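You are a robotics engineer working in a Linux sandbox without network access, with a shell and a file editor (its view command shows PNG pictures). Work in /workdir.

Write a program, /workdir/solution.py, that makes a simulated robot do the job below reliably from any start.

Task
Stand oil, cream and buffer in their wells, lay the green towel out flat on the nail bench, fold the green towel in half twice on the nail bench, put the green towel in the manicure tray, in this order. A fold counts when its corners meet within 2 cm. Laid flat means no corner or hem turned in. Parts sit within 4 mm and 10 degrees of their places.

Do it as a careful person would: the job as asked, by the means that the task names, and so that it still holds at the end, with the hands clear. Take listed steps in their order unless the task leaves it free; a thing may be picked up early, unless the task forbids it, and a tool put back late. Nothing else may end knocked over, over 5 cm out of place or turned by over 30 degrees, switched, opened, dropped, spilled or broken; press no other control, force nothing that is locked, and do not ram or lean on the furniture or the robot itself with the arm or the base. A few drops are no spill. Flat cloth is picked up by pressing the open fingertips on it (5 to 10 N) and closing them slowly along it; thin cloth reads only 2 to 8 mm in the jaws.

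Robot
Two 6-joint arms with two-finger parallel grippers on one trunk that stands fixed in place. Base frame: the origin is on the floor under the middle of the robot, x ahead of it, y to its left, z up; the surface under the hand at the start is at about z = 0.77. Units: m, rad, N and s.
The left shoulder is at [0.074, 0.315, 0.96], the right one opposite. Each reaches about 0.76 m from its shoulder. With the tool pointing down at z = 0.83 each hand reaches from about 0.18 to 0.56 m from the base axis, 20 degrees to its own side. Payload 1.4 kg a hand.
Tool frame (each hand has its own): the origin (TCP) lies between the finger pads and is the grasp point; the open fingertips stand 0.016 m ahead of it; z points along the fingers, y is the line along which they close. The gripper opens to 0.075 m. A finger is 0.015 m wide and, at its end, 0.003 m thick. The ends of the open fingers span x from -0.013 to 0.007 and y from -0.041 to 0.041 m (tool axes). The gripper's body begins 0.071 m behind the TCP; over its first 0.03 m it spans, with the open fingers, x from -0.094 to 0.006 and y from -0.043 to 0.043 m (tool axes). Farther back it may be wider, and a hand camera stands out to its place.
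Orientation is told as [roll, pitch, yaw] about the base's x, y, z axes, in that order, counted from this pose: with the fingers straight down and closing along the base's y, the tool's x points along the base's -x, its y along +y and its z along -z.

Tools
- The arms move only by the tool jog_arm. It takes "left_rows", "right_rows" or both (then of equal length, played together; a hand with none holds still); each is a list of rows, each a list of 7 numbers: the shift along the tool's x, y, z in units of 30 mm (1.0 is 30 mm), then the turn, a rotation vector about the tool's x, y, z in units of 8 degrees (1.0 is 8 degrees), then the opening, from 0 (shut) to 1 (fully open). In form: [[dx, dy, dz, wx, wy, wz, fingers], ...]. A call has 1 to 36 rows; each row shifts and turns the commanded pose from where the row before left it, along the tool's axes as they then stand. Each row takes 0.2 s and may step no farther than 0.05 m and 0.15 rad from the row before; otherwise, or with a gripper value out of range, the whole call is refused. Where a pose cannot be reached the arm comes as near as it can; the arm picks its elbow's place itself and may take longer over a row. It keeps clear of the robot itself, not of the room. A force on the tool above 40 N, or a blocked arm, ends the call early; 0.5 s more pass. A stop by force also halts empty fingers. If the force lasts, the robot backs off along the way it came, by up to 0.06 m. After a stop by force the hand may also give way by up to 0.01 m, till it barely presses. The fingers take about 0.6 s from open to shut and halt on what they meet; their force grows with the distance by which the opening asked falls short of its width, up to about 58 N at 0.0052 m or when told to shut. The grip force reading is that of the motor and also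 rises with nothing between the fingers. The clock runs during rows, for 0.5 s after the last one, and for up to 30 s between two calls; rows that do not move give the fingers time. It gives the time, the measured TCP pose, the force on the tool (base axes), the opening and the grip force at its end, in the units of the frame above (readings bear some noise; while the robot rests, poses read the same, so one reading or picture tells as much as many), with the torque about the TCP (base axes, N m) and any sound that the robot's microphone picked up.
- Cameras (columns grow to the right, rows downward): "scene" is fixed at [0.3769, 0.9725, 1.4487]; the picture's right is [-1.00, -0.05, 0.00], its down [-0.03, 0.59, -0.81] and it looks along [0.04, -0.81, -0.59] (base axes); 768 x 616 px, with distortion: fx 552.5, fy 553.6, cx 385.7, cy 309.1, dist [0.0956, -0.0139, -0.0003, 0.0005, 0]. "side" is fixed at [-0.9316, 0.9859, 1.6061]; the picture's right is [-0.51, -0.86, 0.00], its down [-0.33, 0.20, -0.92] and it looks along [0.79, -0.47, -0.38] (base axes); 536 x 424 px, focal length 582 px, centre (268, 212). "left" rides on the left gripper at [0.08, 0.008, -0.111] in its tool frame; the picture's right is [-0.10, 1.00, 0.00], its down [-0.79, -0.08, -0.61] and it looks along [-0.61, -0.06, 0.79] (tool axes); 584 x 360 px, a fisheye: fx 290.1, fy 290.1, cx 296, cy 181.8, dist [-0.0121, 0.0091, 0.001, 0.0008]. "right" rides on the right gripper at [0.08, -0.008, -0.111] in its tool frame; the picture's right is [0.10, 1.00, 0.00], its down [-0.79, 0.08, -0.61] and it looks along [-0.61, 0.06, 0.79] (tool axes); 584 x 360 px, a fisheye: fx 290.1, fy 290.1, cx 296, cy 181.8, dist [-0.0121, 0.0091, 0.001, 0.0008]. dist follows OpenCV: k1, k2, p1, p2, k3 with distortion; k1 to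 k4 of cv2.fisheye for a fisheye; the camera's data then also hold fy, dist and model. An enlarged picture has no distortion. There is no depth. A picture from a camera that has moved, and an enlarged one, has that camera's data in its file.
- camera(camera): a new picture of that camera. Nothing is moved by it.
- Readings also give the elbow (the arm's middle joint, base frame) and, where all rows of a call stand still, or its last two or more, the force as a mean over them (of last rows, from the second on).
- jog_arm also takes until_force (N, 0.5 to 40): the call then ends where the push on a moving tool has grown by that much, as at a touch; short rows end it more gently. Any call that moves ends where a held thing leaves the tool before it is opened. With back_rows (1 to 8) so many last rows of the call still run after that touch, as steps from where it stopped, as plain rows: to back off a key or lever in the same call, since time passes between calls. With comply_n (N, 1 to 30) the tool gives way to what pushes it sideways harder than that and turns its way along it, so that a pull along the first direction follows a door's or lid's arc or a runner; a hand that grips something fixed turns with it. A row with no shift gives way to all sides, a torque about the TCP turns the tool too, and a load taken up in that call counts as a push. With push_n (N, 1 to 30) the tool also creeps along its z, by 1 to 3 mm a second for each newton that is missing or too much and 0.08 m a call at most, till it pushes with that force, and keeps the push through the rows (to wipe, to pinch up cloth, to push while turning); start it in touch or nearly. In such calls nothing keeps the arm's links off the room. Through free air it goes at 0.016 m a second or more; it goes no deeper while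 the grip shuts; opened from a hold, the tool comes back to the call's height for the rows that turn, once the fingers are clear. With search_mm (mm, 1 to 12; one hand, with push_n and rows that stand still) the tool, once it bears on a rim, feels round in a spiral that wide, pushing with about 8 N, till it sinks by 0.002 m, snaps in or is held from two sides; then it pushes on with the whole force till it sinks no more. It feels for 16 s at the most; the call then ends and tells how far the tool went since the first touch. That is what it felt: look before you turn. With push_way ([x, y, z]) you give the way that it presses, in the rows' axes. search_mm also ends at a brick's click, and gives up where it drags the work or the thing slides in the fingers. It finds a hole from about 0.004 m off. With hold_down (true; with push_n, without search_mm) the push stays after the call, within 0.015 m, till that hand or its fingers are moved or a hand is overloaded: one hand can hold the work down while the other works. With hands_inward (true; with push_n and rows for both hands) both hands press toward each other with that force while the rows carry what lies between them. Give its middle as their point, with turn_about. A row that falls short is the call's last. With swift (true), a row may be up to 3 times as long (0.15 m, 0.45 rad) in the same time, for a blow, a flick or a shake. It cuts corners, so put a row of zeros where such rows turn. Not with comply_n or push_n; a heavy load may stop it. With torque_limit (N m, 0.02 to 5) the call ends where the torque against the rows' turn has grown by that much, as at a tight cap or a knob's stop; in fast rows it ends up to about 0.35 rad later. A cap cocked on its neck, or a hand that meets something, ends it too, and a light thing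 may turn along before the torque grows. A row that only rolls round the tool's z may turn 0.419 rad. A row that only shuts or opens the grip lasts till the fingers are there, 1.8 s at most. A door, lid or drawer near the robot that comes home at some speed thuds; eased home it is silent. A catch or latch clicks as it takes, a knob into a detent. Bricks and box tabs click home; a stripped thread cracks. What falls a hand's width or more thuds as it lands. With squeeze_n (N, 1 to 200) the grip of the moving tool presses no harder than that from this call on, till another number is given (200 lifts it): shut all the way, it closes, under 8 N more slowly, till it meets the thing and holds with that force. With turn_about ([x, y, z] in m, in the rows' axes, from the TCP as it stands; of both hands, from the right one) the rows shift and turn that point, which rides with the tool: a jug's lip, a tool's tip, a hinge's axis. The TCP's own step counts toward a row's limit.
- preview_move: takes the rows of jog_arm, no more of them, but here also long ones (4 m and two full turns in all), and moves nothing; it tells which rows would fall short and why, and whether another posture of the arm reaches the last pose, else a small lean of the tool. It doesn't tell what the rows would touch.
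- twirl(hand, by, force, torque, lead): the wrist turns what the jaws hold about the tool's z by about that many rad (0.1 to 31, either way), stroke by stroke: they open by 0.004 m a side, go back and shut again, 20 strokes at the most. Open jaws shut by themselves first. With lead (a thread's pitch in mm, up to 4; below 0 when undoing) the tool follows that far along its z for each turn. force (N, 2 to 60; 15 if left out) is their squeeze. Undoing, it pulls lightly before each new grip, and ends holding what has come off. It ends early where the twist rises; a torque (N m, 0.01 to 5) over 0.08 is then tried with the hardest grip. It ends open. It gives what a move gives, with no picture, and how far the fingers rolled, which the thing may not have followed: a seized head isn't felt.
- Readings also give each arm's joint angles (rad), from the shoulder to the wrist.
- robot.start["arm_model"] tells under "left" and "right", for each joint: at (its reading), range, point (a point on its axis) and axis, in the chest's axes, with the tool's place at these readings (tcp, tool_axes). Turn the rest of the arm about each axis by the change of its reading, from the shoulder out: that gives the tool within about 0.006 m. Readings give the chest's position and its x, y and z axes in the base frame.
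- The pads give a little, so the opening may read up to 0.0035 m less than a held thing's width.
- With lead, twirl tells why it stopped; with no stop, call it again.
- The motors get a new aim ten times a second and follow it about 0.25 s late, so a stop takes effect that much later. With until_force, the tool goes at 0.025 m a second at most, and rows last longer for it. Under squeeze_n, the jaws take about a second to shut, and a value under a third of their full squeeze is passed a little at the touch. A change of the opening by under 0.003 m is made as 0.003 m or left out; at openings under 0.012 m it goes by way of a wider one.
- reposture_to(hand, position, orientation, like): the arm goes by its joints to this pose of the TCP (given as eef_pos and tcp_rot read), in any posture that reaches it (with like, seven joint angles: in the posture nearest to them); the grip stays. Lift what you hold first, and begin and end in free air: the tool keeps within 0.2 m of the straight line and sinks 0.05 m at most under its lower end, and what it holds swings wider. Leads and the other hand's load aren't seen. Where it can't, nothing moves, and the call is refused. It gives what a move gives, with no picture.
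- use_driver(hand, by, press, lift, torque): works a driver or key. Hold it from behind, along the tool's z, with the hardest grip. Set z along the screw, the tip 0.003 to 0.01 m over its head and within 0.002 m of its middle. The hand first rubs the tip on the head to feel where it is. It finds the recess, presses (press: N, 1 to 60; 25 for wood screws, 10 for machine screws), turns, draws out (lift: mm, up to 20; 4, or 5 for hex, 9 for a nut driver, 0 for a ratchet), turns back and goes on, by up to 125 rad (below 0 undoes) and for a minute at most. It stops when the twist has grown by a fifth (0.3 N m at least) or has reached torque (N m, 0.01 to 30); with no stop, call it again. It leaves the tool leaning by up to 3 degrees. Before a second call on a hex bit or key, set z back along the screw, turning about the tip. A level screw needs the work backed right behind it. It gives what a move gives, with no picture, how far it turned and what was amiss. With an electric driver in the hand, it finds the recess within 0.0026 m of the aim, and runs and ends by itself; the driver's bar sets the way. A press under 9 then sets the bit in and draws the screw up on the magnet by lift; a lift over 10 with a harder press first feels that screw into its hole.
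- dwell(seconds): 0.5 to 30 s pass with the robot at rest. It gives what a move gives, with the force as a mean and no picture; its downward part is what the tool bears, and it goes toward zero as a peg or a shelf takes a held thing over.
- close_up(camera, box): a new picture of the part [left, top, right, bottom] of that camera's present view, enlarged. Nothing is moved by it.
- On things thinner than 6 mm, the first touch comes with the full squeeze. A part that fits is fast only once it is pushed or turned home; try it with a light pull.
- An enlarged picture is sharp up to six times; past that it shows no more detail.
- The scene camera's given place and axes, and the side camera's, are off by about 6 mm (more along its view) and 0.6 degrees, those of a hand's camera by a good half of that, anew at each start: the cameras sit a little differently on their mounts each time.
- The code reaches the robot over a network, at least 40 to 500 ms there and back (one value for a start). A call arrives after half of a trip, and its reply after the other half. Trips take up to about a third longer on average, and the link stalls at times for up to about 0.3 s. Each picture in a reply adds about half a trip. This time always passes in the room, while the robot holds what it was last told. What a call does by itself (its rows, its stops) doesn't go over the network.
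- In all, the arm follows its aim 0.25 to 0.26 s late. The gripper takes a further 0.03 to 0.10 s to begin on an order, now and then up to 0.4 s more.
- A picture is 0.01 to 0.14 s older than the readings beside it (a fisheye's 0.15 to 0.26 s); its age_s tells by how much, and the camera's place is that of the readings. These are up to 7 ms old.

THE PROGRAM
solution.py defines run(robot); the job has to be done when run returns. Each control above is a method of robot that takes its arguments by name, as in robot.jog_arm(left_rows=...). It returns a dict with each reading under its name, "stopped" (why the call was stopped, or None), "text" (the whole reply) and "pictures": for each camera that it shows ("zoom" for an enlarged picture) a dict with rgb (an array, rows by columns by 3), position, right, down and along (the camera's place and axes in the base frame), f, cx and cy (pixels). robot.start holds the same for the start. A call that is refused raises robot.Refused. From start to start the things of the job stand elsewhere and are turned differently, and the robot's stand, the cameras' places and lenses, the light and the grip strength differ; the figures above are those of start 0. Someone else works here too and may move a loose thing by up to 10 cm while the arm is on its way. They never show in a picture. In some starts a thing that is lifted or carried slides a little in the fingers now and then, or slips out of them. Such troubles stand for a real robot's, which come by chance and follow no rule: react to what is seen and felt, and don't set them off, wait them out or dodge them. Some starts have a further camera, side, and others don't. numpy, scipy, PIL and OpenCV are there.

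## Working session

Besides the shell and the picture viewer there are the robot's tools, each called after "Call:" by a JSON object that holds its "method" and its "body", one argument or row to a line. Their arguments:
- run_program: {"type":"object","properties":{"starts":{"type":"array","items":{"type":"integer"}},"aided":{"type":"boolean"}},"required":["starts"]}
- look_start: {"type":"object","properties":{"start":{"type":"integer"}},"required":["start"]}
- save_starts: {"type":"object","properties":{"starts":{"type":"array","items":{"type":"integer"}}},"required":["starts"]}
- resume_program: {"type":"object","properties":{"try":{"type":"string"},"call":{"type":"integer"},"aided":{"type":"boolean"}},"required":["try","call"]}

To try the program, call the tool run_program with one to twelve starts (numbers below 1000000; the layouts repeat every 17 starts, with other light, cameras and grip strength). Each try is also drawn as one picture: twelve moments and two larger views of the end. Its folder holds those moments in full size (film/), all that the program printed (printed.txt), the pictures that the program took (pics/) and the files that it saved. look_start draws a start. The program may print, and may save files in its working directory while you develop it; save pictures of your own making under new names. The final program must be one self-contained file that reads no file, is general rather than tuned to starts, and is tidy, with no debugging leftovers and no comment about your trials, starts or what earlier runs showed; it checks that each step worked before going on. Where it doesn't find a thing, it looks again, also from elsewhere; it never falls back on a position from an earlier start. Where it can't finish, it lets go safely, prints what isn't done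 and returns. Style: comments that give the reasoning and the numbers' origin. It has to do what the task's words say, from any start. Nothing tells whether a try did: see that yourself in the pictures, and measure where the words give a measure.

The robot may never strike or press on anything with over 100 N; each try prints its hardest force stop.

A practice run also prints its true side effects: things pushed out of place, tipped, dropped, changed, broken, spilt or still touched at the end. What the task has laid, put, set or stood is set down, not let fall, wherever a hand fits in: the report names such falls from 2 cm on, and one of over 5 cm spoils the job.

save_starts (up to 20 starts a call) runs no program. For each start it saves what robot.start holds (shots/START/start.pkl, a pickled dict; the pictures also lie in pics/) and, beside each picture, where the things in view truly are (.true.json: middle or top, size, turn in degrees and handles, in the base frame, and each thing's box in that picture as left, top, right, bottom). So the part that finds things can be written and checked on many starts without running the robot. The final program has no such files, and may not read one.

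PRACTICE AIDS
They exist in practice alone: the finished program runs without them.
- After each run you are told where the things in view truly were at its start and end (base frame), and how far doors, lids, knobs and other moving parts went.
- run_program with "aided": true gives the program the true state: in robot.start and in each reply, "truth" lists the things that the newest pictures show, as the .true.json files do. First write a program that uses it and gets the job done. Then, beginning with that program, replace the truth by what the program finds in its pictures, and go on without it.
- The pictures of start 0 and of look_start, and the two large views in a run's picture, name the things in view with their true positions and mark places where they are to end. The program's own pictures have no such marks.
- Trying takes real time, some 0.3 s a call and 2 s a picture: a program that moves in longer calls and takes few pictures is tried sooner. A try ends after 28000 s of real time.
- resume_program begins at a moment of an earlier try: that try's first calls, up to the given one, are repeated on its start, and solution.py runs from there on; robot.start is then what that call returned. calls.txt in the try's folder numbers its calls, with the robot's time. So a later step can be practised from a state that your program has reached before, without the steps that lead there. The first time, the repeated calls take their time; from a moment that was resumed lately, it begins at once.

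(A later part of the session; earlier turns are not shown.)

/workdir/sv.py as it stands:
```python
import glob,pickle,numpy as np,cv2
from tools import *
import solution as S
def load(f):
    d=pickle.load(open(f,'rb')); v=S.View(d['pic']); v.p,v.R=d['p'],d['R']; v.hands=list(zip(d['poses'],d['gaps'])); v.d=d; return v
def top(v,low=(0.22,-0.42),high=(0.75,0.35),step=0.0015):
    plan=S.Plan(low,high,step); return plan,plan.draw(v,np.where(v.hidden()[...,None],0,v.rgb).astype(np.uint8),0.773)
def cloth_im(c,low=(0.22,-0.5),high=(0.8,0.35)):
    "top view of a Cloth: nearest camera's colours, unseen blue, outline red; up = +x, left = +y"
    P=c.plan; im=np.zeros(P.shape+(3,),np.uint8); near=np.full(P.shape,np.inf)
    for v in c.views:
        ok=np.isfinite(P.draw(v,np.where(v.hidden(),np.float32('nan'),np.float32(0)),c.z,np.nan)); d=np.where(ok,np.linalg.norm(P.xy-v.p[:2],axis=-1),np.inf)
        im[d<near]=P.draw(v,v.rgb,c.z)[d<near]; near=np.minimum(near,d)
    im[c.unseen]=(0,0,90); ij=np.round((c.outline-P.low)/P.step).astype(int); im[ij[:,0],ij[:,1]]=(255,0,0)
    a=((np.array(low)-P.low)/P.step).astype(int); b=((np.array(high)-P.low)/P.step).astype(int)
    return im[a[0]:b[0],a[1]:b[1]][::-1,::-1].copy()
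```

```bash
cd /workdir && cat src/g_bench.py src/g_items.py; wc -l src/[a-w]_*.py
```

```text
class Bench:
    """The free stretch of bench to the right of the tray.

    A place on it is given as u from the front edge, v to the left of its middle and h above it.
    """

    def __init__(self, views, tray):
        plan = Plan(tray.p[:2] - [0.3, 0.9], tray.p[:2] + [0.3, 0.1], 0.002)
        xs, ys = plan.xy[:, 0, 0], plan.xy[0, :, 1]
        self.tray_side = tray_side = tray.box(0)[:, 1].min()
        beside = (ys < tray_side - 0.02) & (ys > tray_side - 0.3)
        # The bench is a warmer colour than the floor and all that stands on it. Each camera has its own cast,
        # so warmth is counted in units of what that camera sees beside the tray.
        maps = []
        for view in views:
            r, _, b = np.moveaxis(blurred(view.rgb, 1.0), -1, 0)
            warmth = plan.draw(view, np.where(view.hidden(), np.float32("nan"), (r - b) / (r + b + 20)), BENCH_Z, np.nan)
            patch = warmth[abs(xs - tray.p[0] - 0.03) < 0.13][:, beside]
            if np.isfinite(patch).mean() > 0.1:
                maps.append(warmth / np.nanmedian(patch))
        maps = np.array(maps)
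        rise = np.nansum(np.clip(maps[:, 3:] - maps[:, :-3], -0.3, 0.3)[:, :, beside], axis=(0, 2))
        self.edge = xs[np.argmax(rise * (xs[3:] < tray.p[0] - 0.1))] + 1.5 * plan.step
        # A tall thing hides bench from some cameras only, so a spot is bare if any of them sees it bare.
        bare = np.nan_to_num(maps).max(0) > 0.72
        taken = lambda near, far: bare[(xs > self.edge + near) & (xs < self.edge + far)].mean(0) < 0.4
        right = ys[taken(0.26, 0.32) & (ys < tray_side - 0.1)].max(initial=ys[0])
        self.middle = min((right + tray_side) / 2, right + 0.24)
        # The blurriest picture sets each border, about 1 cm inside the mirror's foot.
        self.mirror_end = ys[taken(0.335, 0.385) & (ys > self.middle)].min(initial=ys[-1]) - 0.02
        # The dust extractor is 75 mm high, and its knob reaches to 0.22 m from the edge.
        self.extractor = Solid([self.edge + 0.33, right - 0.15], BENCH_Z + 0.075, (0.11, 0.153))

    def place(self, u, v, h=0.0):
        return np.array([self.edge + u, self.middle + v, BENCH_Z + h])


# ------------------------------------------------------------------------------------ oil, cream and buffer

def tint(view, colours):
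    """An image that is above zero on these colours. Thresholds lie halfway to the tray's nearest other colour."""
    r, g, b = np.moveaxis(blurred(view.rgb, 0.8) + 8, -1, 0)
    images = {"pink": lambda: np.minimum((r - g) / (r + g) - 0.08, 1.5 * (b - g) / (b + g) + 0.02),
              "teal": lambda: 0.6 * (np.minimum(b, g) - r) / (np.minimum(b, g) + r) - 0.12,
              "amber": lambda: np.minimum((r - 1.55 * g) / (r + g + 60), (g - b) / (g + b) - 0.1),
              "white": lambda: np.minimum((b - r) / (b + r) + 0.14, 0.12 - abs(r - g) / (r + g))}
    image = np.max([images[colour]() for colour in colours.split()], 0)
    return np.where(view.hidden(surely=True), np.nan, 2 * np.clip(image, -0.3, 0.3)).astype(np.float32)


def prism(radius, low, high, sides=32):
    angles = (np.arange(sides) + 0.5) * 2 * np.pi / sides
    return np.array([at(radius * way(a), z) for a in angles for z in (low, high)])


def outline(view, points):
    """Places 2 mm apart on the outline of a convex shape, and the way into the shape at each, in the picture."""
    uv = view.project(points)
    hull = cv2.convexHull(uv.astype(np.float32), returnPoints=False)[:, 0]
    places, inward = [], []
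    for i, j in zip(hull, np.roll(hull, -1)):
        count = max(int(dist(points[i], points[j]) / 0.002), 1)
        places.extend(points[i] + ((np.arange(count) + 0.5) / count)[:, None] * (points[j] - points[i]))
        inward.extend([way(heading(uv[j] - uv[i]) + np.pi / 2)] * count)
    return np.array(places), np.array(inward)


class Item:
    """A thing that goes into a well. Its parts are convex shapes of known colours, measured in enlarged pictures."""

    def __init__(self, name, width, height, hold, parts, square=False):
        self.name, self.width, self.height, self.parts, self.square = name, width, height, parts, square
        self.hold = hold    # height of the TCP over the foot: the fingertips stay 5 mm or more above the well's rim
        self.foot, self.yaw = None, 0.0

    def solid(self):
        if self.square:
            return Solid(self.foot, self.foot[2] + self.height, [self.width / 2] * 2, self.yaw)
        return Solid(self.foot, self.foot[2] + self.height, radius=self.width / 2)

    def search(self, views, tray, bench):
        """The foot at which the parts cover most of their colours: in the tray, or on the bench round it."""
        xy = Plan((bench.edge, tray.p[1] - 0.26), (bench.edge + 0.32, tray.p[1] + 0.26), 0.004).xy.reshape(-1, 2)
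        feet = np.c_[xy, tray.level(xy)][np.isfinite(tray.level(xy))]
        cover = 1.0
        for view, (colours, shape) in itertools.product(views, self.parts):
            # The colour has to fill the outline, and must end at it; a thing in front only weakens the first test.
            middle, image = shape.mean(0), np.clip(np.nan_to_num(tint(view, colours)) * 10, 0, 1)
            spokes = outline(view, tray.p + shape)[0][::3] - tray.p - middle
            core, inside, outside = (
                sample(image, view.project(feet[:, None] + middle + points)).mean(1)
                for points in (spokes / 2, spokes - 0.002 * unit(spokes), spokes + 0.004 * unit(spokes)))
            cover = cover * np.maximum(core / 2 + inside - 1.5 * outside, 0.05)
        return feet[np.argmax(cover)]

    def fit(self, views, foot, axes, loose=False, sunk=0.0):
        """Move the shape till its outline fits the pictures. Returns its foot, its axes and the share that fits.

        It stays upright on its level unless it is loose, as in the fingers; so much of it may be sunk in a well.
        """
        pairs = [(k, view, tint(view, colours), np.maximum(shape, [-1, -1, sunk]))
                 for k, view in enumerate(views) for colours, shape in self.parts]
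        # How far it may be off in shift and turn. Blur and shade also swell each outline a little, and shift it up,
        # down and in depth; sideways they act alike on both edges, so that direction is the one to trust.
        sizes = np.r_[0.01, 0.01, 0.004 * loose, [0.01 * loose] * 2, 0.3 * self.square,
                      [0.0007 * loose, 0.002 * loose] * len(views), [0.0002] * len(pairs)]
        x = np.zeros(len(sizes))
        placed = lambda x: (foot + (x * sizes)[:3], rot_vec((x * sizes)[3:6]) @ axes)
        for reach in (6, 4, 2, 1.2):    # mm
            p, R = placed(x)
            matches = []
            for k, view, image, shape in pairs:
                pixel = 1000 * dist(view.p, p) / view.f[0]
                places, inward = outline(view, p + shape @ R.T)
                edge, weight = match_edges(image, view.project(places), inward, max(reach / pixel, 2))
                matches.append((k, view, (places - p) @ R, edge, inward * pixel, weight))
            weights, scale = np.concatenate([match[-1] for match in matches]), 0.25 * reach + 0.1

            def misses(x):
                (p, R), (shifts, swells) = placed(x), np.split((x * sizes)[6:], [2 * len(views)])
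                return np.concatenate([
                    np.sum((view.project(p + shifts[2 * k] * UP + shifts[2 * k + 1] * unit(p - view.p) + own @ R.T) - edge)
                           * inward, 1) - 1000 * swell for (k, view, own, edge, inward, _), swell in zip(matches, swells)])

            robust = lambda r: np.sign(r) * scale * np.sqrt(np.log1p((r / scale) ** 2))
            x = least_squares(lambda x: np.r_[weights * robust(misses(x)), x], x, max_nfev=15).x
        self.swell = (x * sizes)[6:]  #DEV
        return placed(x) + (np.mean((weights > 0.3) & (abs(misses(x)) < 0.8)),)

    def locate(self, views, tray, bench, near=None):
        """Find the item standing upright in some pictures, near a place or anywhere. Returns whether it was found."""
        guesses = [(near, 0.0)] if near is not None else [(self.search(views, tray, bench), 0.0),
                                                          (tray.well(self.name), Tray.DEPTH)]
        yaws = self.yaw + np.radians([0, 30, 60] if self.square else [0])
        foot, axes, share = max((self.fit(views, foot, rot_z(yaw), sunk=sunk) for foot, sunk in guesses for yaw in yaws),
                                key=lambda fit: fit[2])
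        self.share = share  #DEV
        if share > 0.25:
            self.foot, self.yaw = foot, heading(axes[:, 0])
        return share > 0.25


def items():
    return [Item("oil", 0.030, 0.082, 0.038, [("amber", prism(0.015, 0.001, 0.047)),
                                              ("white", prism(0.0063, 0.066, 0.08, 12))]),
            Item("cream", 0.047, 0.046, 0.037, [("teal", prism(0.0228, 0.035, 0.0457)),
                                                ("white teal", prism(0.023, 0.0015, 0.0455))]),
            Item("buffer", 0.025, 0.090, 0.05, [("pink", prism(0.0172, 0.0003, 0.0897, 4))], square=True)]


class Stander:
    """Stands the items in their wells, with the left hand."""

    SPARE = 0.024   # how much wider than an item the fingers are opened

    def __init__(self, rig, tray, bench):
        self.rig, self.arm, self.tray, self.bench, self.items = rig, rig.left, tray, bench, items()

    def seated(self, item):
        return dist(item.foot, self.tray.well(item.name)) < 0.004

    def survey(self):
        """Find the tray and the items. One may hide another, so the scene camera and the hand's work together."""
        missing = self.items
        for dy, yaw in ((0.0, 0.0), (-0.1, 0.7), (0.1, -0.5)):
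            self.tray, view = track_tray(self.rig, self.tray)
            self.rig.travel({self.arm: self.arm.view_of(self.tray.p[:2] + [-0.03, dy], yaw)}, rest=2)
            views = [view, self.look(self.arm)]
            missing = [item for item in missing if not item.locate(views, self.tray, self.bench)]
            log('survey', [(i.name, round(i.share, 2), off_item(i)) for i in self.items])
            if not missing:
                return
        raise Trouble("the %s is nowhere to be seen standing" % missing[0].name)

    def look(self, arm, at_points=None):
        """A picture whose camera is placed by the tray's edges in it, which is finer than the arm's readings."""
        view = self.rig.look(arm, at_points)
        fitted = copy.copy(view)
        count = search_camera(fitted, self.tray, 0.02 if arm else 0.004, 0.004)[0]
        log('  look', arm and arm.name, count, mm(view.on_level(fitted.project(self.tray.p), Tray.TOP) - self.tray.p))
        return fitted if count >= 40 else view

    @staticmethod
    def pose(item, foot, yaw, lean, back=0.0):
        """The tool's pose on an item, or drawn back from it along a line from which the camera sees all of it."""
        return foot + item.hold * UP - back * aim(yaw, lean / 2)[:, 2], aim(yaw, lean)

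    def plan(self, item):
        """The lean, the yaws for taking and setting, and the lift, that keep the hand clearest of the other items."""
        arm, well = self.arm, self.tray.well(item.name)
        others = [other.solid() for other in self.items if other is not item]
        options = []
        for lean in np.radians(np.arange(0, 46, 5)):
            ends = []
            for foot, faces in ((item.foot, item.yaw), (well, self.tray.yaw)):
                yaws = wrap(faces + np.arange(4) * np.pi / 2) if item.square else np.radians(np.arange(-70, 71, 10))
                found = []
                for yaw in yaws:
                    poses = [self.pose(item, foot, yaw, lean, back) for back in (0, 0.03, 0.09)]
                    if min(arm.room(*pose) for pose in poses) > 0.02:
                        clear = min(clearance(hand_points(*pose, item.width + self.SPARE), others) for pose in poses)
                        # More than 18 mm of room gains nothing; then the straighter wrist wins.
                        found.append((min(clear, 0.018) - 0.004 * abs(wrap(yaw - arm.outward(foot))), yaw))
                ends.append(max(found, default=(-1.0, 0.0)))
            options.append((min(ends)[0] + 0.2 * max(ends)[0] - 0.006 * lean, lean, ends[0][1], ends[1][1]))
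        score, lean, take, put = max(options)
        if score < 0:
            raise Lost("the hand has no room round the %s" % item.name)
        # Carried low, a thing that slips has not far to fall.
        for lift in Tray.DEPTH + np.array([0.008, 0.02, 0.035, 0.05, 0.07, 0.09]):
            stops = [(item.foot + t * (well - item.foot) + lift * UP, take + t * (put - take)) for t in np.linspace(0, 1, 12)]
            points = [np.vstack([hand_points(*self.pose(item, foot, yaw, lean), item.width), foot + prism(0.6 * item.width, 0, 0)])
                      for foot, yaw in stops[1:-1]]
            if clearance(np.vstack(points), others) > 0.01:
                break
        log('plan', item.name, 'score', mm(score), np.round(np.degrees([lean, take, put])), 'lift', mm(lift))
        return lean, take, put, lift

    def hold_at(self, foot, axes):
        """Note where the item in the fingers is, in the tool's axes."""
        p, R = self.arm.pose()
        self.held = R.T @ (foot - p), R.T @ axes

    def held_place(self):
        p, R = self.arm.pose()
        return p + R @ self.held[0], R @ self.held[1]

    def holding(self, foot, yaw):
        """The tool's pose that brings the held item upright to this place."""
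        R = rot_z(yaw) @ self.held[1].T
        return foot - R @ self.held[0], R

    def stand(self, item):
        """One attempt at bringing an item from where it stands into its well."""
        rig, arm = self.rig, self.arm
        lean, take, put, lift = self.plan(item)
        foot, well = item.foot, self.tray.well(item.name)
        pose = lambda back=0.0: {arm: self.pose(item, foot, take, lean, back)}
        arm.grip = min((item.width + self.SPARE) / 0.075, 1.0)
        rig.travel(pose(0.09), rest=2)
        # Someone may have moved it while the arm was on its way.
        if not any(item.locate([rig.look(*eye)], self.tray, self.bench, foot) and dist(item.foot, foot) < 0.006
                   for eye in ((arm,), (None, self.tray.box(0.07, 0.1)))):
            raise Lost("the %s is not where it was" % item.name)
        log(' again', round(item.share, 2), mm(item.foot - foot), off_item(item))
        rig.move(pose(0.02), speed=0.12)
        rig.settle(pose(), 0.002)
        rig.fingers({arm: 0.0}, squeeze_n=40)
        try:
            # The fingers centre the item between them; across them it stays where it stood.
            p, R = arm.pose()
            self.hold_at(foot + R[:, 1] * np.dot(p - item.hold * UP - foot, R[:, 1]), rot_z(take))
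            self.taken = self.held[1]
            self.check(item)
            self.check(item, rig.move({arm: [self.holding(foot + lift * UP, take), self.holding(well + lift * UP, put)]}, speed=0.1))
            if not self.insert(item, put):
                # On the rim it would topple, so it goes back to where it stood.
                rig.move({arm: [self.holding(well + lift * UP, put), self.holding(foot + lift * UP, take),
                                self.holding(foot, take)]}, speed=0.1)
        finally:
            rig.fingers({arm: min((item.width + self.SPARE) / 0.075, 1.0)}, rows=3, squeeze_n=200)
            p, R = arm.pose()
            rig.move({arm: (p - 0.09 * aim(arm.yaw(), lean / 2)[:, 2], R)}, speed=0.1)

    def check(self, item, stopped=None):
        if abs(self.arm.gap - item.width) > 0.006:
            raise Lost("the %s is not in the fingers" % item.name)

    def sight(self, item):
        """See where the held item is: the hand's camera fixes it across the fingers, the scene camera along them."""
        views = [self.look(self.arm), self.look(None, self.tray.box(0.01, 0.06))]
        foot, axes, share = item.fit(views, self.held_place()[0], self.arm.pose()[1] @ self.taken, loose=True)
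        log(' sight', round(share, 2), 'moved', mm(foot - self.held_place()[0]), np.round(np.degrees(vec_of(axes @ self.held_place()[1].T)), 1), 'at', mm(foot - self.tray.well(item.name)), 'true', true_foot(item) is not None and mm(true_foot(item) - foot), 'swell', mm(item.swell), keep_sight(item, views, *self.held_place(), self.tray))
        if share > 0.15:
            self.hold_at(foot, axes)

    def line_up(self, goal):
        """Bring the held foot just above a place, on the arc by which the shoulder alone would lower it there."""
        arm = self.arm
        for _ in range(14):
            foot, J = self.held_place()[0], arm.chain.jacobian(arm.q + arm.offset)[:, :3]
            levers = J[:3] + np.cross(J[3:].T, foot - arm.pose()[0]).T
            steps = np.linalg.solve(levers, goal - foot)
            # Turret and elbow set where the arc meets the rim's level; the shoulder only keeps 4 mm above it.
            across = np.linalg.norm(levers - np.outer(levers[:, 1], levers[2] / levers[2, 1]), axis=0)
            steps[1] += 0.004 / levers[2, 1]
            far = abs(steps) * [across[0], abs(levers[2, 1]), across[2]] > [0.0003, 0.002, 0.0004]
            if not far.any():
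                break
            self.rig.inch(arm, np.r_[far * (0.5 * steps + 0.15 * arm.PLAY[:3] * np.sign(steps)), 0, 0, 0])
        log('  lined', _, mm(steps * [across[0], abs(levers[2, 1]), across[2]]))

    def insert(self, item, yaw):
        """Lower the held item into its well, which leaves it less than a millimetre all round."""
        rig, arm, well = self.rig, self.arm, self.tray.well(item.name)
        depth = lambda: Tray.TOP - self.held_place()[0][2]
        # Should it land on the rim, it is lifted and tried a millimetre aside. Sliding would drag the tray along.
        for attempt, aside in enumerate([(0, 0), (0, 0), (1, 0), (-1, 0), (0, 0), (0, 1), (0, -1), (2, 0), (-2, 0)]):
            if attempt in (0, 1, 4):
                self.sight(item)
            if attempt == 0 or np.linalg.norm(vec_of(self.held_place()[1] @ rot_z(-yaw))) > 0.035:
                rig.settle({arm: self.holding(well + (Tray.DEPTH + 0.006) * UP, yaw)}, 0.0012, 3)
            self.line_up(well + at(0.001 * np.array(aside), Tray.DEPTH - 0.0005))
            stalls = 0
            while depth() < 0.004 and stalls < 2:
                before = depth()
                self.check(item, rig.inch(arm, np.array([0, 0.011, 0, 0, 0, 0])))
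                stalls += (1 if before > -0.002 else 0.5) * (depth() < before + 0.001)
            log(' probe', aside, mm(self.held_place()[0] - well), np.round(np.degrees(vec_of(self.held_place()[1] @ rot_z(-yaw))), 1), arm.force)
            p, R = arm.pose()
            if depth() > 0.004:
                rig.move({arm: (p - (Tray.DEPTH - depth()) * UP, R)}, speed=0.03, free=False)
                log(' bottom', mm(self.held_place()[0] - well), arm.force)
                if depth() > 0.008:
                    return True
            rig.move({arm: (at(p, p[2] + depth() + 0.006), R)}, speed=0.05)
        return False

    def run(self):
        self.survey()
        for item in self.items:
            for _ in range(5):
                if self.seated(item):
                    break
                try:
                    self.stand(item)
                except Lost as lost:
                    log('lost:', lost)
                self.survey()
            if not self.seated(item):
                raise Trouble("the %s does not stand in its well" % item.name)
   77 src/a_head.py
  225 src/b_arm.py
  186 src/c_rig.py
  115 src/d_view.py
  169 src/e_tray.py
  114 src/f_cal.py
   37 src/g_bench.py
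  296 src/g_items.py
   82 src/h_cloth.py
  219 src/i_pinch.py
  174 src/j_spread.py
  146 src/k_fold.py
 1840 total
```

```bash
cd /workdir && cat cyc.py | head -40; ls -d runs/018_*; for d in runs/018_start{0,1,3,8}; do echo "=== $d"; grep -E 'took|length|apex|LOST|inspect|near hem|TROUBLE|end|angle' $d/log.txt | sed 's/np.float64//g; s/array//g' | sed -E 's/\[\[.*\]\] open/open/' | cut -c1-7,18-120 | head -48; done
```

```text
"cyc.py RUN starts: for each long-hem cycle: tail, tent lay, result (top views in a fixed frame)"
import sys,re
from sv import *
run,starts=sys.argv[1:3]; ims=[]
def topv(fs,n):
    vs=[load(f) for f in fs]; v=vs[-1]; t=v.d['towel']; C=np.array(t['own_corners'])@v.d['gauge'][0].T+v.d['gauge'][1]
    c=(C.min(0)+C.max(0))/2; P=S.Plan((c[0]-0.17,c[1]-0.25),(c[0]+0.17,c[1]+0.25),0.00125)
    im=np.zeros(P.shape+(3,),np.uint8); near=np.full(P.shape,np.inf)
    for v in vs:
        ok=np.isfinite(P.draw(v,np.where(v.hidden(),np.float32('nan'),np.float32(0)),0.776,np.nan)); d=np.where(ok,np.linalg.norm(P.xy-v.p[:2],axis=-1),np.inf)
        im[d<near]=P.draw(v,v.rgb,0.776)[d<near]; near=np.minimum(near,d)
    im=im[::-1,::-1].copy(); uv=(np.array(P.shape)-1-(C[:,:2]-P.low)/P.step)[:,::-1]
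    for k,q in enumerate(uv): cv2.putText(im,str(k),(int(q[0])-3,int(q[1])+4),0,0.45,(255,0,0),1)
    cv2.putText(im,n+' '+fs[0].split('/')[-1][:-4],(4,14),0,0.5,(255,255,0),1); return im
for n in starts.split(','):
    fs=sorted(glob.glob(f'runs/{run}_start{n}/s[0-9]*.pkl'))
    for i,f in enumerate(fs):
        if 'take_long_hem' in f and i+4<len(fs):
            ims+=[topv([fs[i-2]],n),topv([fs[i]],n),topv([fs[i+1]],n),topv(fs[i+3:i+5],n)]
save(grid(ims,4),'a.png'); print(len(ims))
runs/018_start0
runs/018_start1
runs/018_start10
runs/018_start12
runs/018_start15
runs/018_start2
runs/018_start3
runs/018_start8
=== runs/018_start0
   2.8 angle [ 348.  -151.5] 99 true off 68.8
   2.8 angle [ 335.3 -324.8] 97 true off 10.4
   2.8 ar hem 173.7 [np.True_, np.True_]
  19.8 took [('right', (11.5))] open 0.25 top 0.842
  50.5 took [('right', (4.0))] open 0.24 top 0.846
  65.3 length 419.7
  81.5 took [('left', (2.5))] open 0.51 top 0.821
 100.9 apex [  60.3 -163.7] [  54.3 -166. ] [198.4 347.8]
 100.9  angle [ 351. -132.] 100 true off 5.2
 114.0 took [('right', (4.0))] open 0.61 top 0.813
 129.0 nspect [364.1 190.9] short 68.4 area 0.319 open 0.38 top 0.820
 129.0  angle [514.5 199.5] 114 true off 7.0
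 129.0  angle [ 435.8 -150.8] 70 true off 2.7
 129.0 ear hem 359.0 [np.False_, np.True_]
 150.4 took [('right', (4.0))] open 0.36 top 0.823
 182.4 took [('right', (4.3))] open 0.54 top 0.815
 197.9 length 403.7
 213.2  took [('left', (6.0))] open 0.49 top 0.823
 228.6  apex [  40.8 -105.2] [  63.3 -108.2] [229.3 289.2]
 228.6   angle [360.  -74.3] 97 true off 5.3
 248.6  took [('right', (5.0))] open 0.59 top 0.823
 263.4 inspect [345.5 255.4] short 113.6 area 0.321 open 0.43 top 0.829
 263.4   angle [585.8 203.2] 112 true off 13.5
 263.4   angle [ 409.5 -133.5] 98 true off 4.6
 263.4 near hem 380.1 [np.False_, np.True_]
 289.9  took [('right', (5.0))] open 0.41 top 0.826
 325.9  took [('right', (5.0))] open 0.36 top 0.816
 341.1  length 413.8
 355.8  took [('left', (2.5))] open 0.48 top 0.814
 369.9  apex [  45.3 -126.2] [  34.8 -160. ] [219.1 339.6]
 369.9   angle [ 331.5 -126. ] 99 true off 4.6
 384.0  took [('right', (4.0))] open 0.65 top 0.813
 403.5 inspect [341.9 218.1] short 67.6 area 0.343 open 0.39 top 0.822
 403.5 TROUBLE the towel does not lie flat ['run']
 403.5 end
=== runs/018_start1
   2.9 angle [ 345.8 -371.3] 97 true off 24.1
   2.9 angle [ 319.5 -577.5] 105 true off 158.5
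   2.9 ar hem 207.9 [np.True_, np.True_]
  23.2 took [('right', (6.2))] open 0.23 top 0.838
  54.2 took [('right', (4.2))] open 0.41 top 0.825
  70.0 length 357.1
  99.8 took [('right', (8.1))] open 0.34 top 0.825
 115.6 length 376.0
 130.3 took [('left', (2.5))] open 0.45 top 0.821
 145.3 apex [ 78.7 100.6] [77.2 96.9] [ 188.4 -265.2]
 145.3  angle [376.5 -10.5] 96 true off 6.1
 158.5 took [('left', (3.9))] open 0.49 top 0.831
 174.4 nspect [419.3 170.1] short 82.8 area 0.356 open 0.41 top 0.813
 174.4  angle [465.8  75.7] 107 true off 44.1
 174.4  angle [ 487.5 -321. ] 100 true off 3.9
 174.4 ear hem 397.3 [np.True_, np.True_]
 196.5 took [('right', (4.2))] open 0.38 top 0.823
 227.3  took [('right', (4.2))] open 0.44 top 0.815
 243.0  length 363.9
 275.4  took [('right', (3.9))] open 0.37 top 0.820
 290.9  length 410.4
 312.2  took [('left', (5.0))] open 0.44 top 0.825
 329.6  apex [ -8.3 129.9] [ 57.7 138.9] [ 255.5 -317. ]
 329.6   angle [357.   31.5] 100 true off 8.0
 344.3  took [('left', (4.2))] open 0.77 top 0.811
 359.4 inspect [403.4 237.4] short 80.6 area 0.521 open 0.54 top 0.820
 359.4 TROUBLE the towel does not lie flat ['run']
 359.4 end
=== runs/018_start3
   2.6 angle [ 344.3 -357.8] 116 true off 43.9
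   2.6 angle [ 342.  -460.5] 89 true off 38.4
   2.6 ar hem 102.8 [np.False_, np.True_]
  18.5 took [('right', (9.0))] open 0.24 top 0.852
  51.1 took [('right', (6.1))] open 0.37 top 0.821
  66.2 length 364.5
  93.7 took [('right', (8.3))] open 0.57 top 0.814
 109.1 length 324.8
 133.1 took [('right', (6.7))] open 0.34 top 0.828
 147.7 length 313.9
 177.1 took [('right', (6.1))] open 0.43 top 0.834
 177.1 OST the towel does not hang open
 186.1  angle [ 347.3 -212.3] 96 true off 5.2
 186.1  angle [ 411. -513.] 89 true off 83.3
 186.1 ear hem 307.4 [np.True_, np.True_]
 208.5 took [('right', (2.6))] open 0.38 top 0.834
 241.3  took [('right', (4.5))] open 0.30 top 0.813
 256.3  length 419.0
 270.4  took [('left', (2.9))] open 0.40 top 0.823
 285.5  apex [42.6 93.5] [74.1 83.8] [ 220.5 -264.6]
 285.5   angle [424.5 -32.3] 99 true off 4.0
 304.0  took [('left', (5.1))] open 0.53 top 0.820
 318.2 inspect [409.2 247.1] short 123.5 area 0.420 open 0.46 top 0.809
 318.2   angle [438. 105.] 100 true off 2.0
 318.2   angle [ 615.8 -308.3] 88 true off 4.3
 318.2 near hem 449.9 [np.True_, np.True_]
 338.5  took [('right', (7.0))] open 0.43 top 0.824
 365.9  took [('right', (6.7))] open 0.24 top 0.829
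 381.2  length 384.8
 393.5  took [('left', (3.8))] open 0.42 top 0.821
 407.8  apex [  77.1 -137.5] [  80.1 -143.5] [177.8 319.7]
 407.8   angle [ 430.5 -259.5] 98 true off 9.7
 420.4  took [('right', (3.8))] open 0.51 top 0.823
 444.0 inspect [415.4 255.9] short 36.2 area 0.731 open 0.78 top 0.793
 444.0 TROUBLE the towel does not lie flat ['run']
 444.0 end
=== runs/018_start8
  43.6  angle [ 334.5 -303. ] 111 true off 21.7
  43.6  angle [ 315.8 -393.8] 94 true off 45.7
  43.6 ear hem 92.7 [np.False_, np.True_]
  61.0 took [('right', (6.7))] open 0.22 top 0.854
  95.0 took [('right', (4.1))] open 0.36 top 0.826
 110.2 length 420.1
 125.6 took [('left', (4.3))] open 0.43 top 0.820
 139.4 apex [ 92.7 135.6] [ 89.7 133.4] [ 175.7 -317.4]
 139.4  angle [393.   73.5] 93 true off 4.1
 153.8 took [('left', (4.1))] open 0.52 top 0.823
 173.8 nspect [355.3 208.7] short 79.5 area 0.331 open 0.39 top 0.811
 173.8  angle [450.8 132.7] 55 true off 5.5
 173.8  angle [ 476.5 -152.5] 173 true off 45.5
 173.8 ear hem 286.5 [np.False_, np.False_]
 195.8 took [('right', (4.1))] open 0.36 top 0.820
 223.3  took [('right', (7.7))] open 0.41 top 0.820
 238.6  length 359.7
 263.2  took [('right', (7.0))] open 0.43 top 0.833
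 277.9  length 391.6
 295.2  took [('left', (4.8))] open 0.43 top 0.829
 316.6  apex [ 37.2 125.9] [ 70.2 137.9] [ 215.7 -314. ]
 316.6   angle [373.5  78. ] 96 true off 2.6
 328.9  took [('left', (4.1))] open 0.49 top 0.815
 343.9 inspect [406.4 249. ] short 36.1 area 0.696 open 0.75 top 0.799
 343.9 TROUBLE the towel does not lie flat ['run']
 343.9 end
```

```bash
cd /workdir && python3 cyc.py 018 0,1,3
```

```text
28
```

View /workdir/v/a.png

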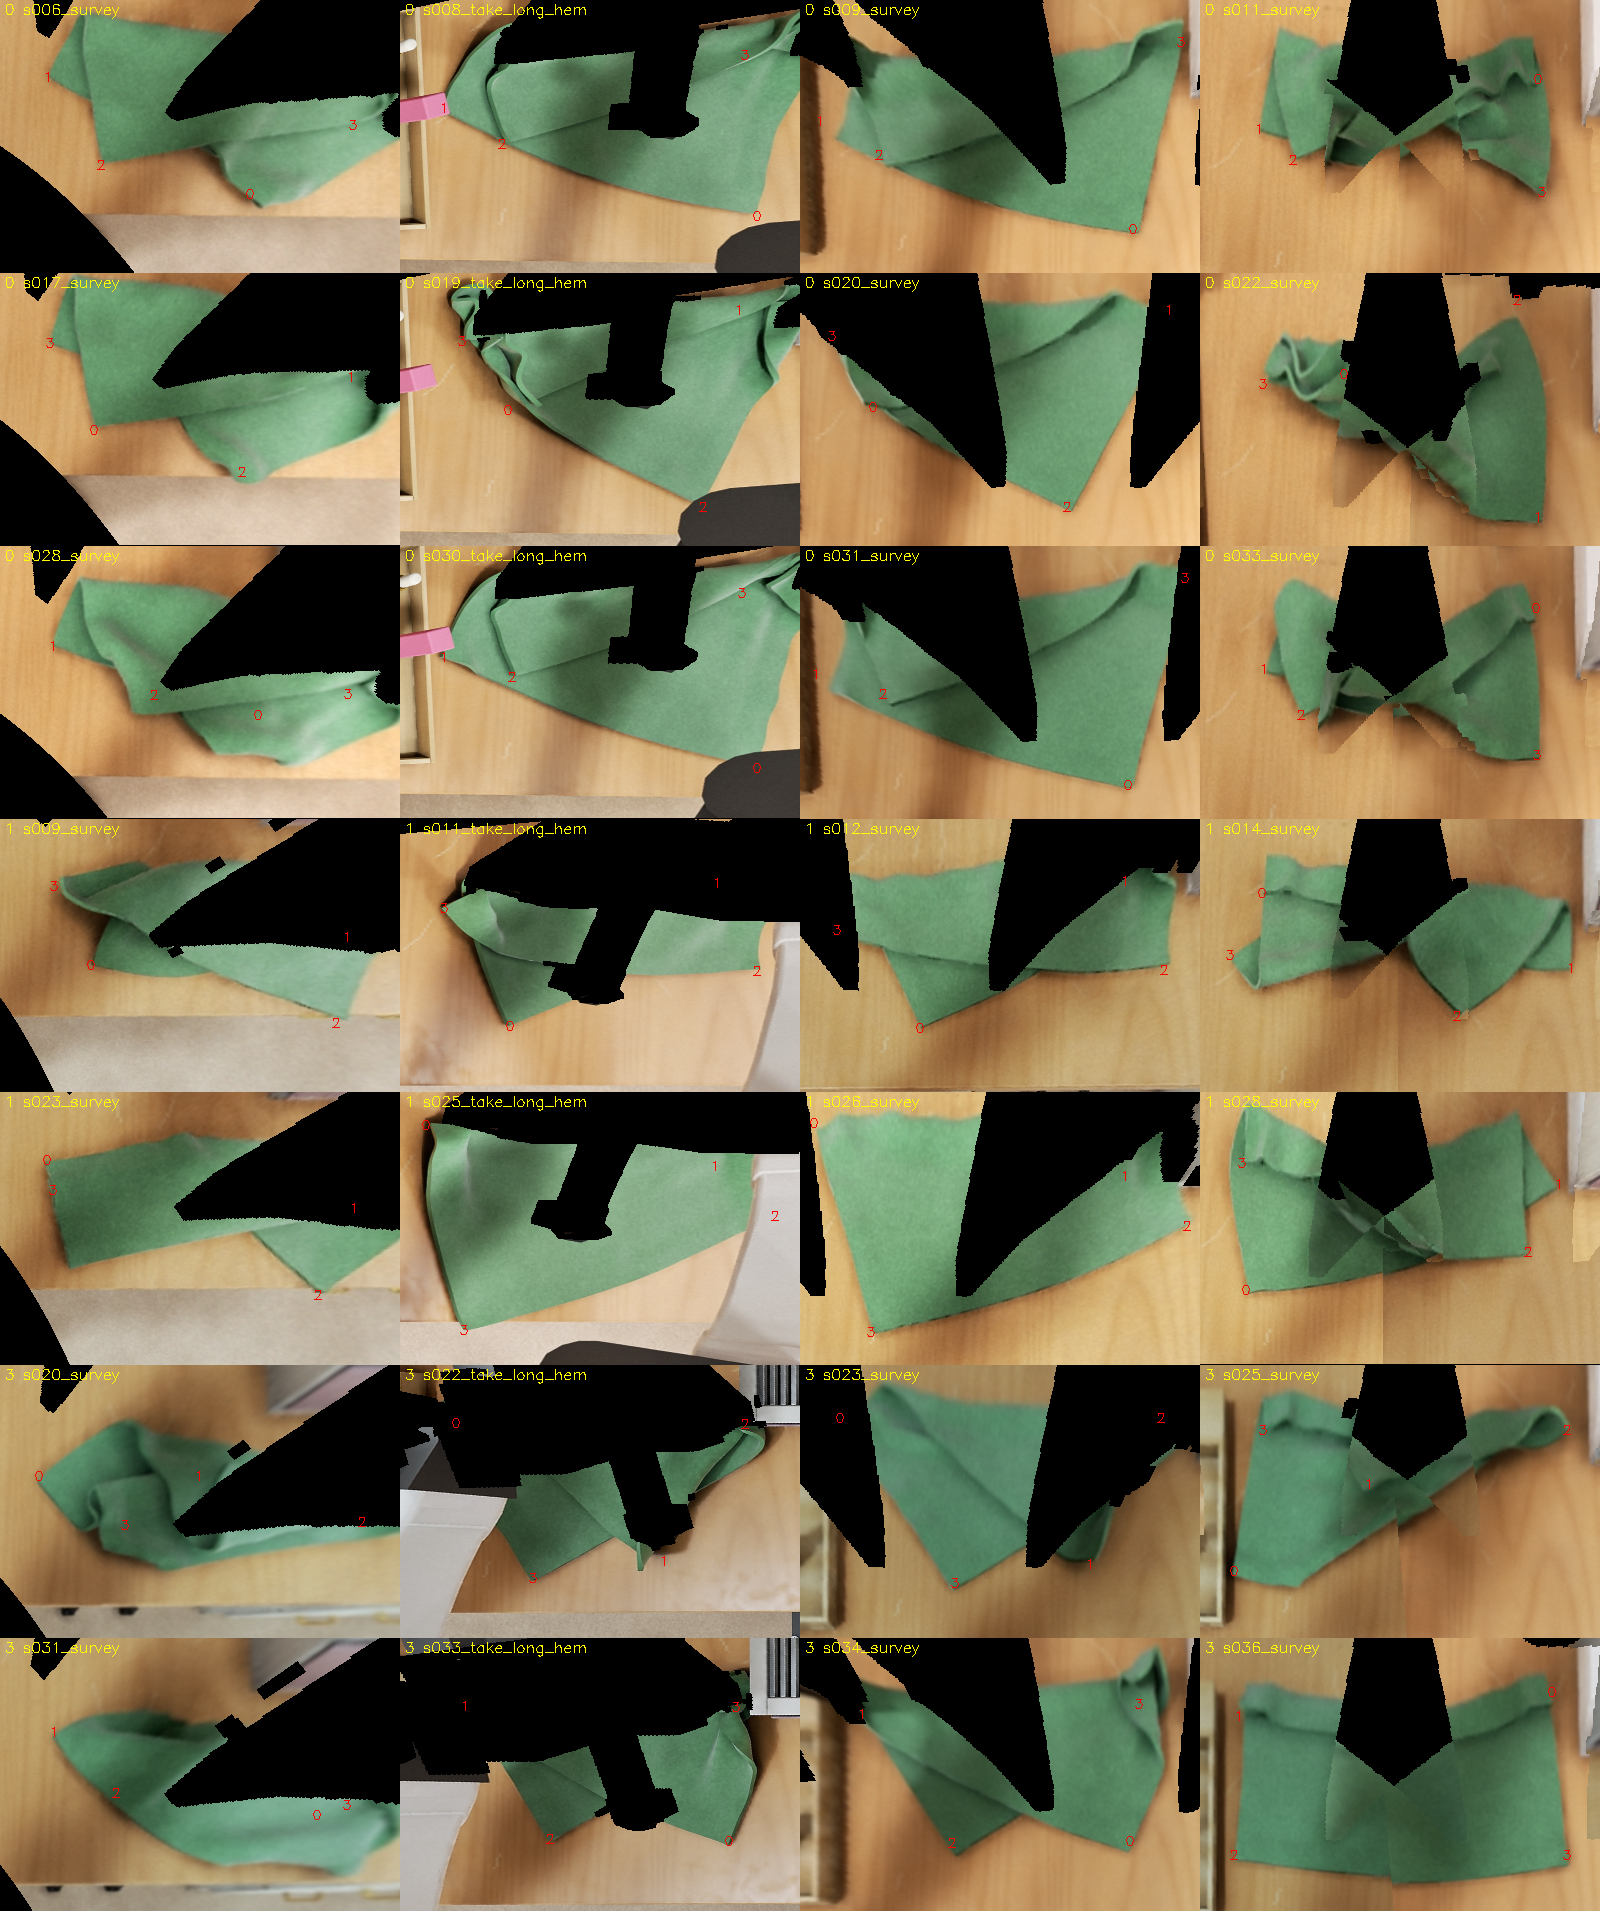

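```bash
cd /workdir && python3 cyc.py 018 8,12,15,2,10; for d in runs/018_start{12,15,2,10}; do echo "=== $d"; grep -E 'took|length|LOST|inspect|TROUBLE|end' $d/log.txt | sed 's/np.float64//g; s/array//g' | sed -E 's/\[\[.*\]\] open/open/' | cut -c1-7,18-100 | head -24; done
```

```text
36
=== runs/018_start12
  28.4 took [('right', (6.2))] open 0.23 top 0.842
  70.1 took [('right', (8.4))] open 0.38 top 0.836
  85.7 length 407.8
 105.5 took [('left', (4.8))] open 0.34 top 0.830
 137.9 took [('left', (4.2))] open 0.55 top 0.847
 158.1 nspect [386.  232.5] short 91.7 area 0.490 open 0.56 top 0.815
 163.0 OST the right hand finds no pinch there
 188.2 took [('right', (2.5))] open 0.52 top 0.819
 202.2 length 469.8
 219.4 took [('left', (4.2))] open 0.48 top 0.838
 250.0  took [('left', (4.2))] open 0.45 top 0.813
 265.4 inspect [396.7 281. ] short 71.9 area 0.780 open 0.76 top 0.809
 283.3  took [('left', (3.9)), ('right', (4.2))] open 0.71 top 0.813
 299.1 inspect [425.7 272.6] short 11.8 area 0.980 open 0.98 top 0.780
 316.6  took [('left', (4.2)), ('right', (4.2))] open 0.94 top 0.812
 331.3 inspect [406.6 245.7] short 35.3 area 0.704 open 0.74 top 0.797
 331.3 TROUBLE the towel does not lie flat ['run']
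 331.3 end
=== runs/018_start15
  29.7 took [('right', (8.3))] open 0.28 top 0.837
  65.7 took [('right', (4.1))] open 0.28 top 0.832
  82.8 length 419.9
 100.7 took [('left', (4.4))] open 0.53 top 0.827
 131.3 took [('right', (3.9))] open 0.55 top 0.817
 153.0 nspect [362.8 248.1] short 104.1 area 0.374 open 0.42 top 0.815
 177.9 took [('right', (3.9))] open 0.39 top 0.815
 209.2 took [('right', (4.4))] open 0.45 top 0.815
 225.2 length 407.7
 244.1 took [('left', (4.4))] open 0.43 top 0.815
 281.4  took [('right', (3.9))] open 0.57 top 0.817
 299.1 inspect [398.4 255.3] short 54.3 area 0.637 open 0.67 top 0.810
 320.6  took [('right', (4.4))] open 0.64 top 0.817
 338.7  length 432.2
 359.9  took [('left', (4.8))] open 0.58 top 0.821
 401.7  took [('left', (5.5))] open 0.61 top 0.810
 421.8 inspect [407.7 284.7] short 52.9 area 0.781 open 0.82 top 0.809
 421.8 TROUBLE the towel does not lie flat ['run']
 421.8 end
=== runs/018_start2
  25.8 took [('right', (13.3))] open 0.21 top 0.859
  60.6 took [('right', (5.2))] open 0.28 top 0.839
  76.4 length 418.3
  98.2 took [('left', (4.7))] open 0.39 top 0.822
 133.2 took [('left', (4.2))] open 0.53 top 0.818
 159.5 nspect [385.8 300.6] short 44.4 area 0.748 open 0.88 top 0.804
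 167.8 OST the right hand finds no pinch there
 185.4 OST the right hand finds no pinch there
 202.9 OST the right hand finds no pinch there
 220.5 OST the right hand finds no pinch there
 238.1 OST the right hand finds no pinch there
 255.9 OST the right hand finds no pinch there
 273.4 OST the right hand finds no pinch there
 290.8 OST the right hand finds no pinch there
 308.3 OST the right hand finds no pinch there
 325.9 LOST the right hand finds no pinch there
 334.6 TROUBLE the towel does not lie flat ['run']
 334.6 end
=== runs/018_start10
  23.0 took [('right', (7.3))] open 0.20 top 0.857
  53.3 took [('right', (8.9))] open 0.34 top 0.826
  68.8 length 380.9
  89.3 took [('left', (4.0))] open 0.44 top 0.829
 123.8 took [('left', (4.6))] open 0.55 top 0.815
 139.0 nspect [340.5 253.3] short 79.1 area 0.409 open 0.41 top 0.822
 162.0 took [('right', (6.1))] open 0.40 top 0.824
 192.1 took [('right', (4.5))] open 0.39 top 0.827
 207.5 length 412.9
 208.9 OST the left hand finds no pinch there
 253.2  took [('right', (7.9))] open 0.34 top 0.838
 286.0  took [('right', (7.6))] open 0.33 top 0.824
 301.2  length 385.3
 302.7 LOST the left hand finds no pinch there
 340.4  took [('right', (4.3))] open 0.39 top 0.819
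 375.7  took [('right', (8.3))] open 0.32 top 0.832
 390.4  length 368.2
 420.5  took [('right', (5.1))] open 0.42 top 0.822
 435.8  length 406.7
 440.0 LOST the left hand finds no pinch there
 462.2 TROUBLE the towel does not lie flat ['run']
 462.2 end
```

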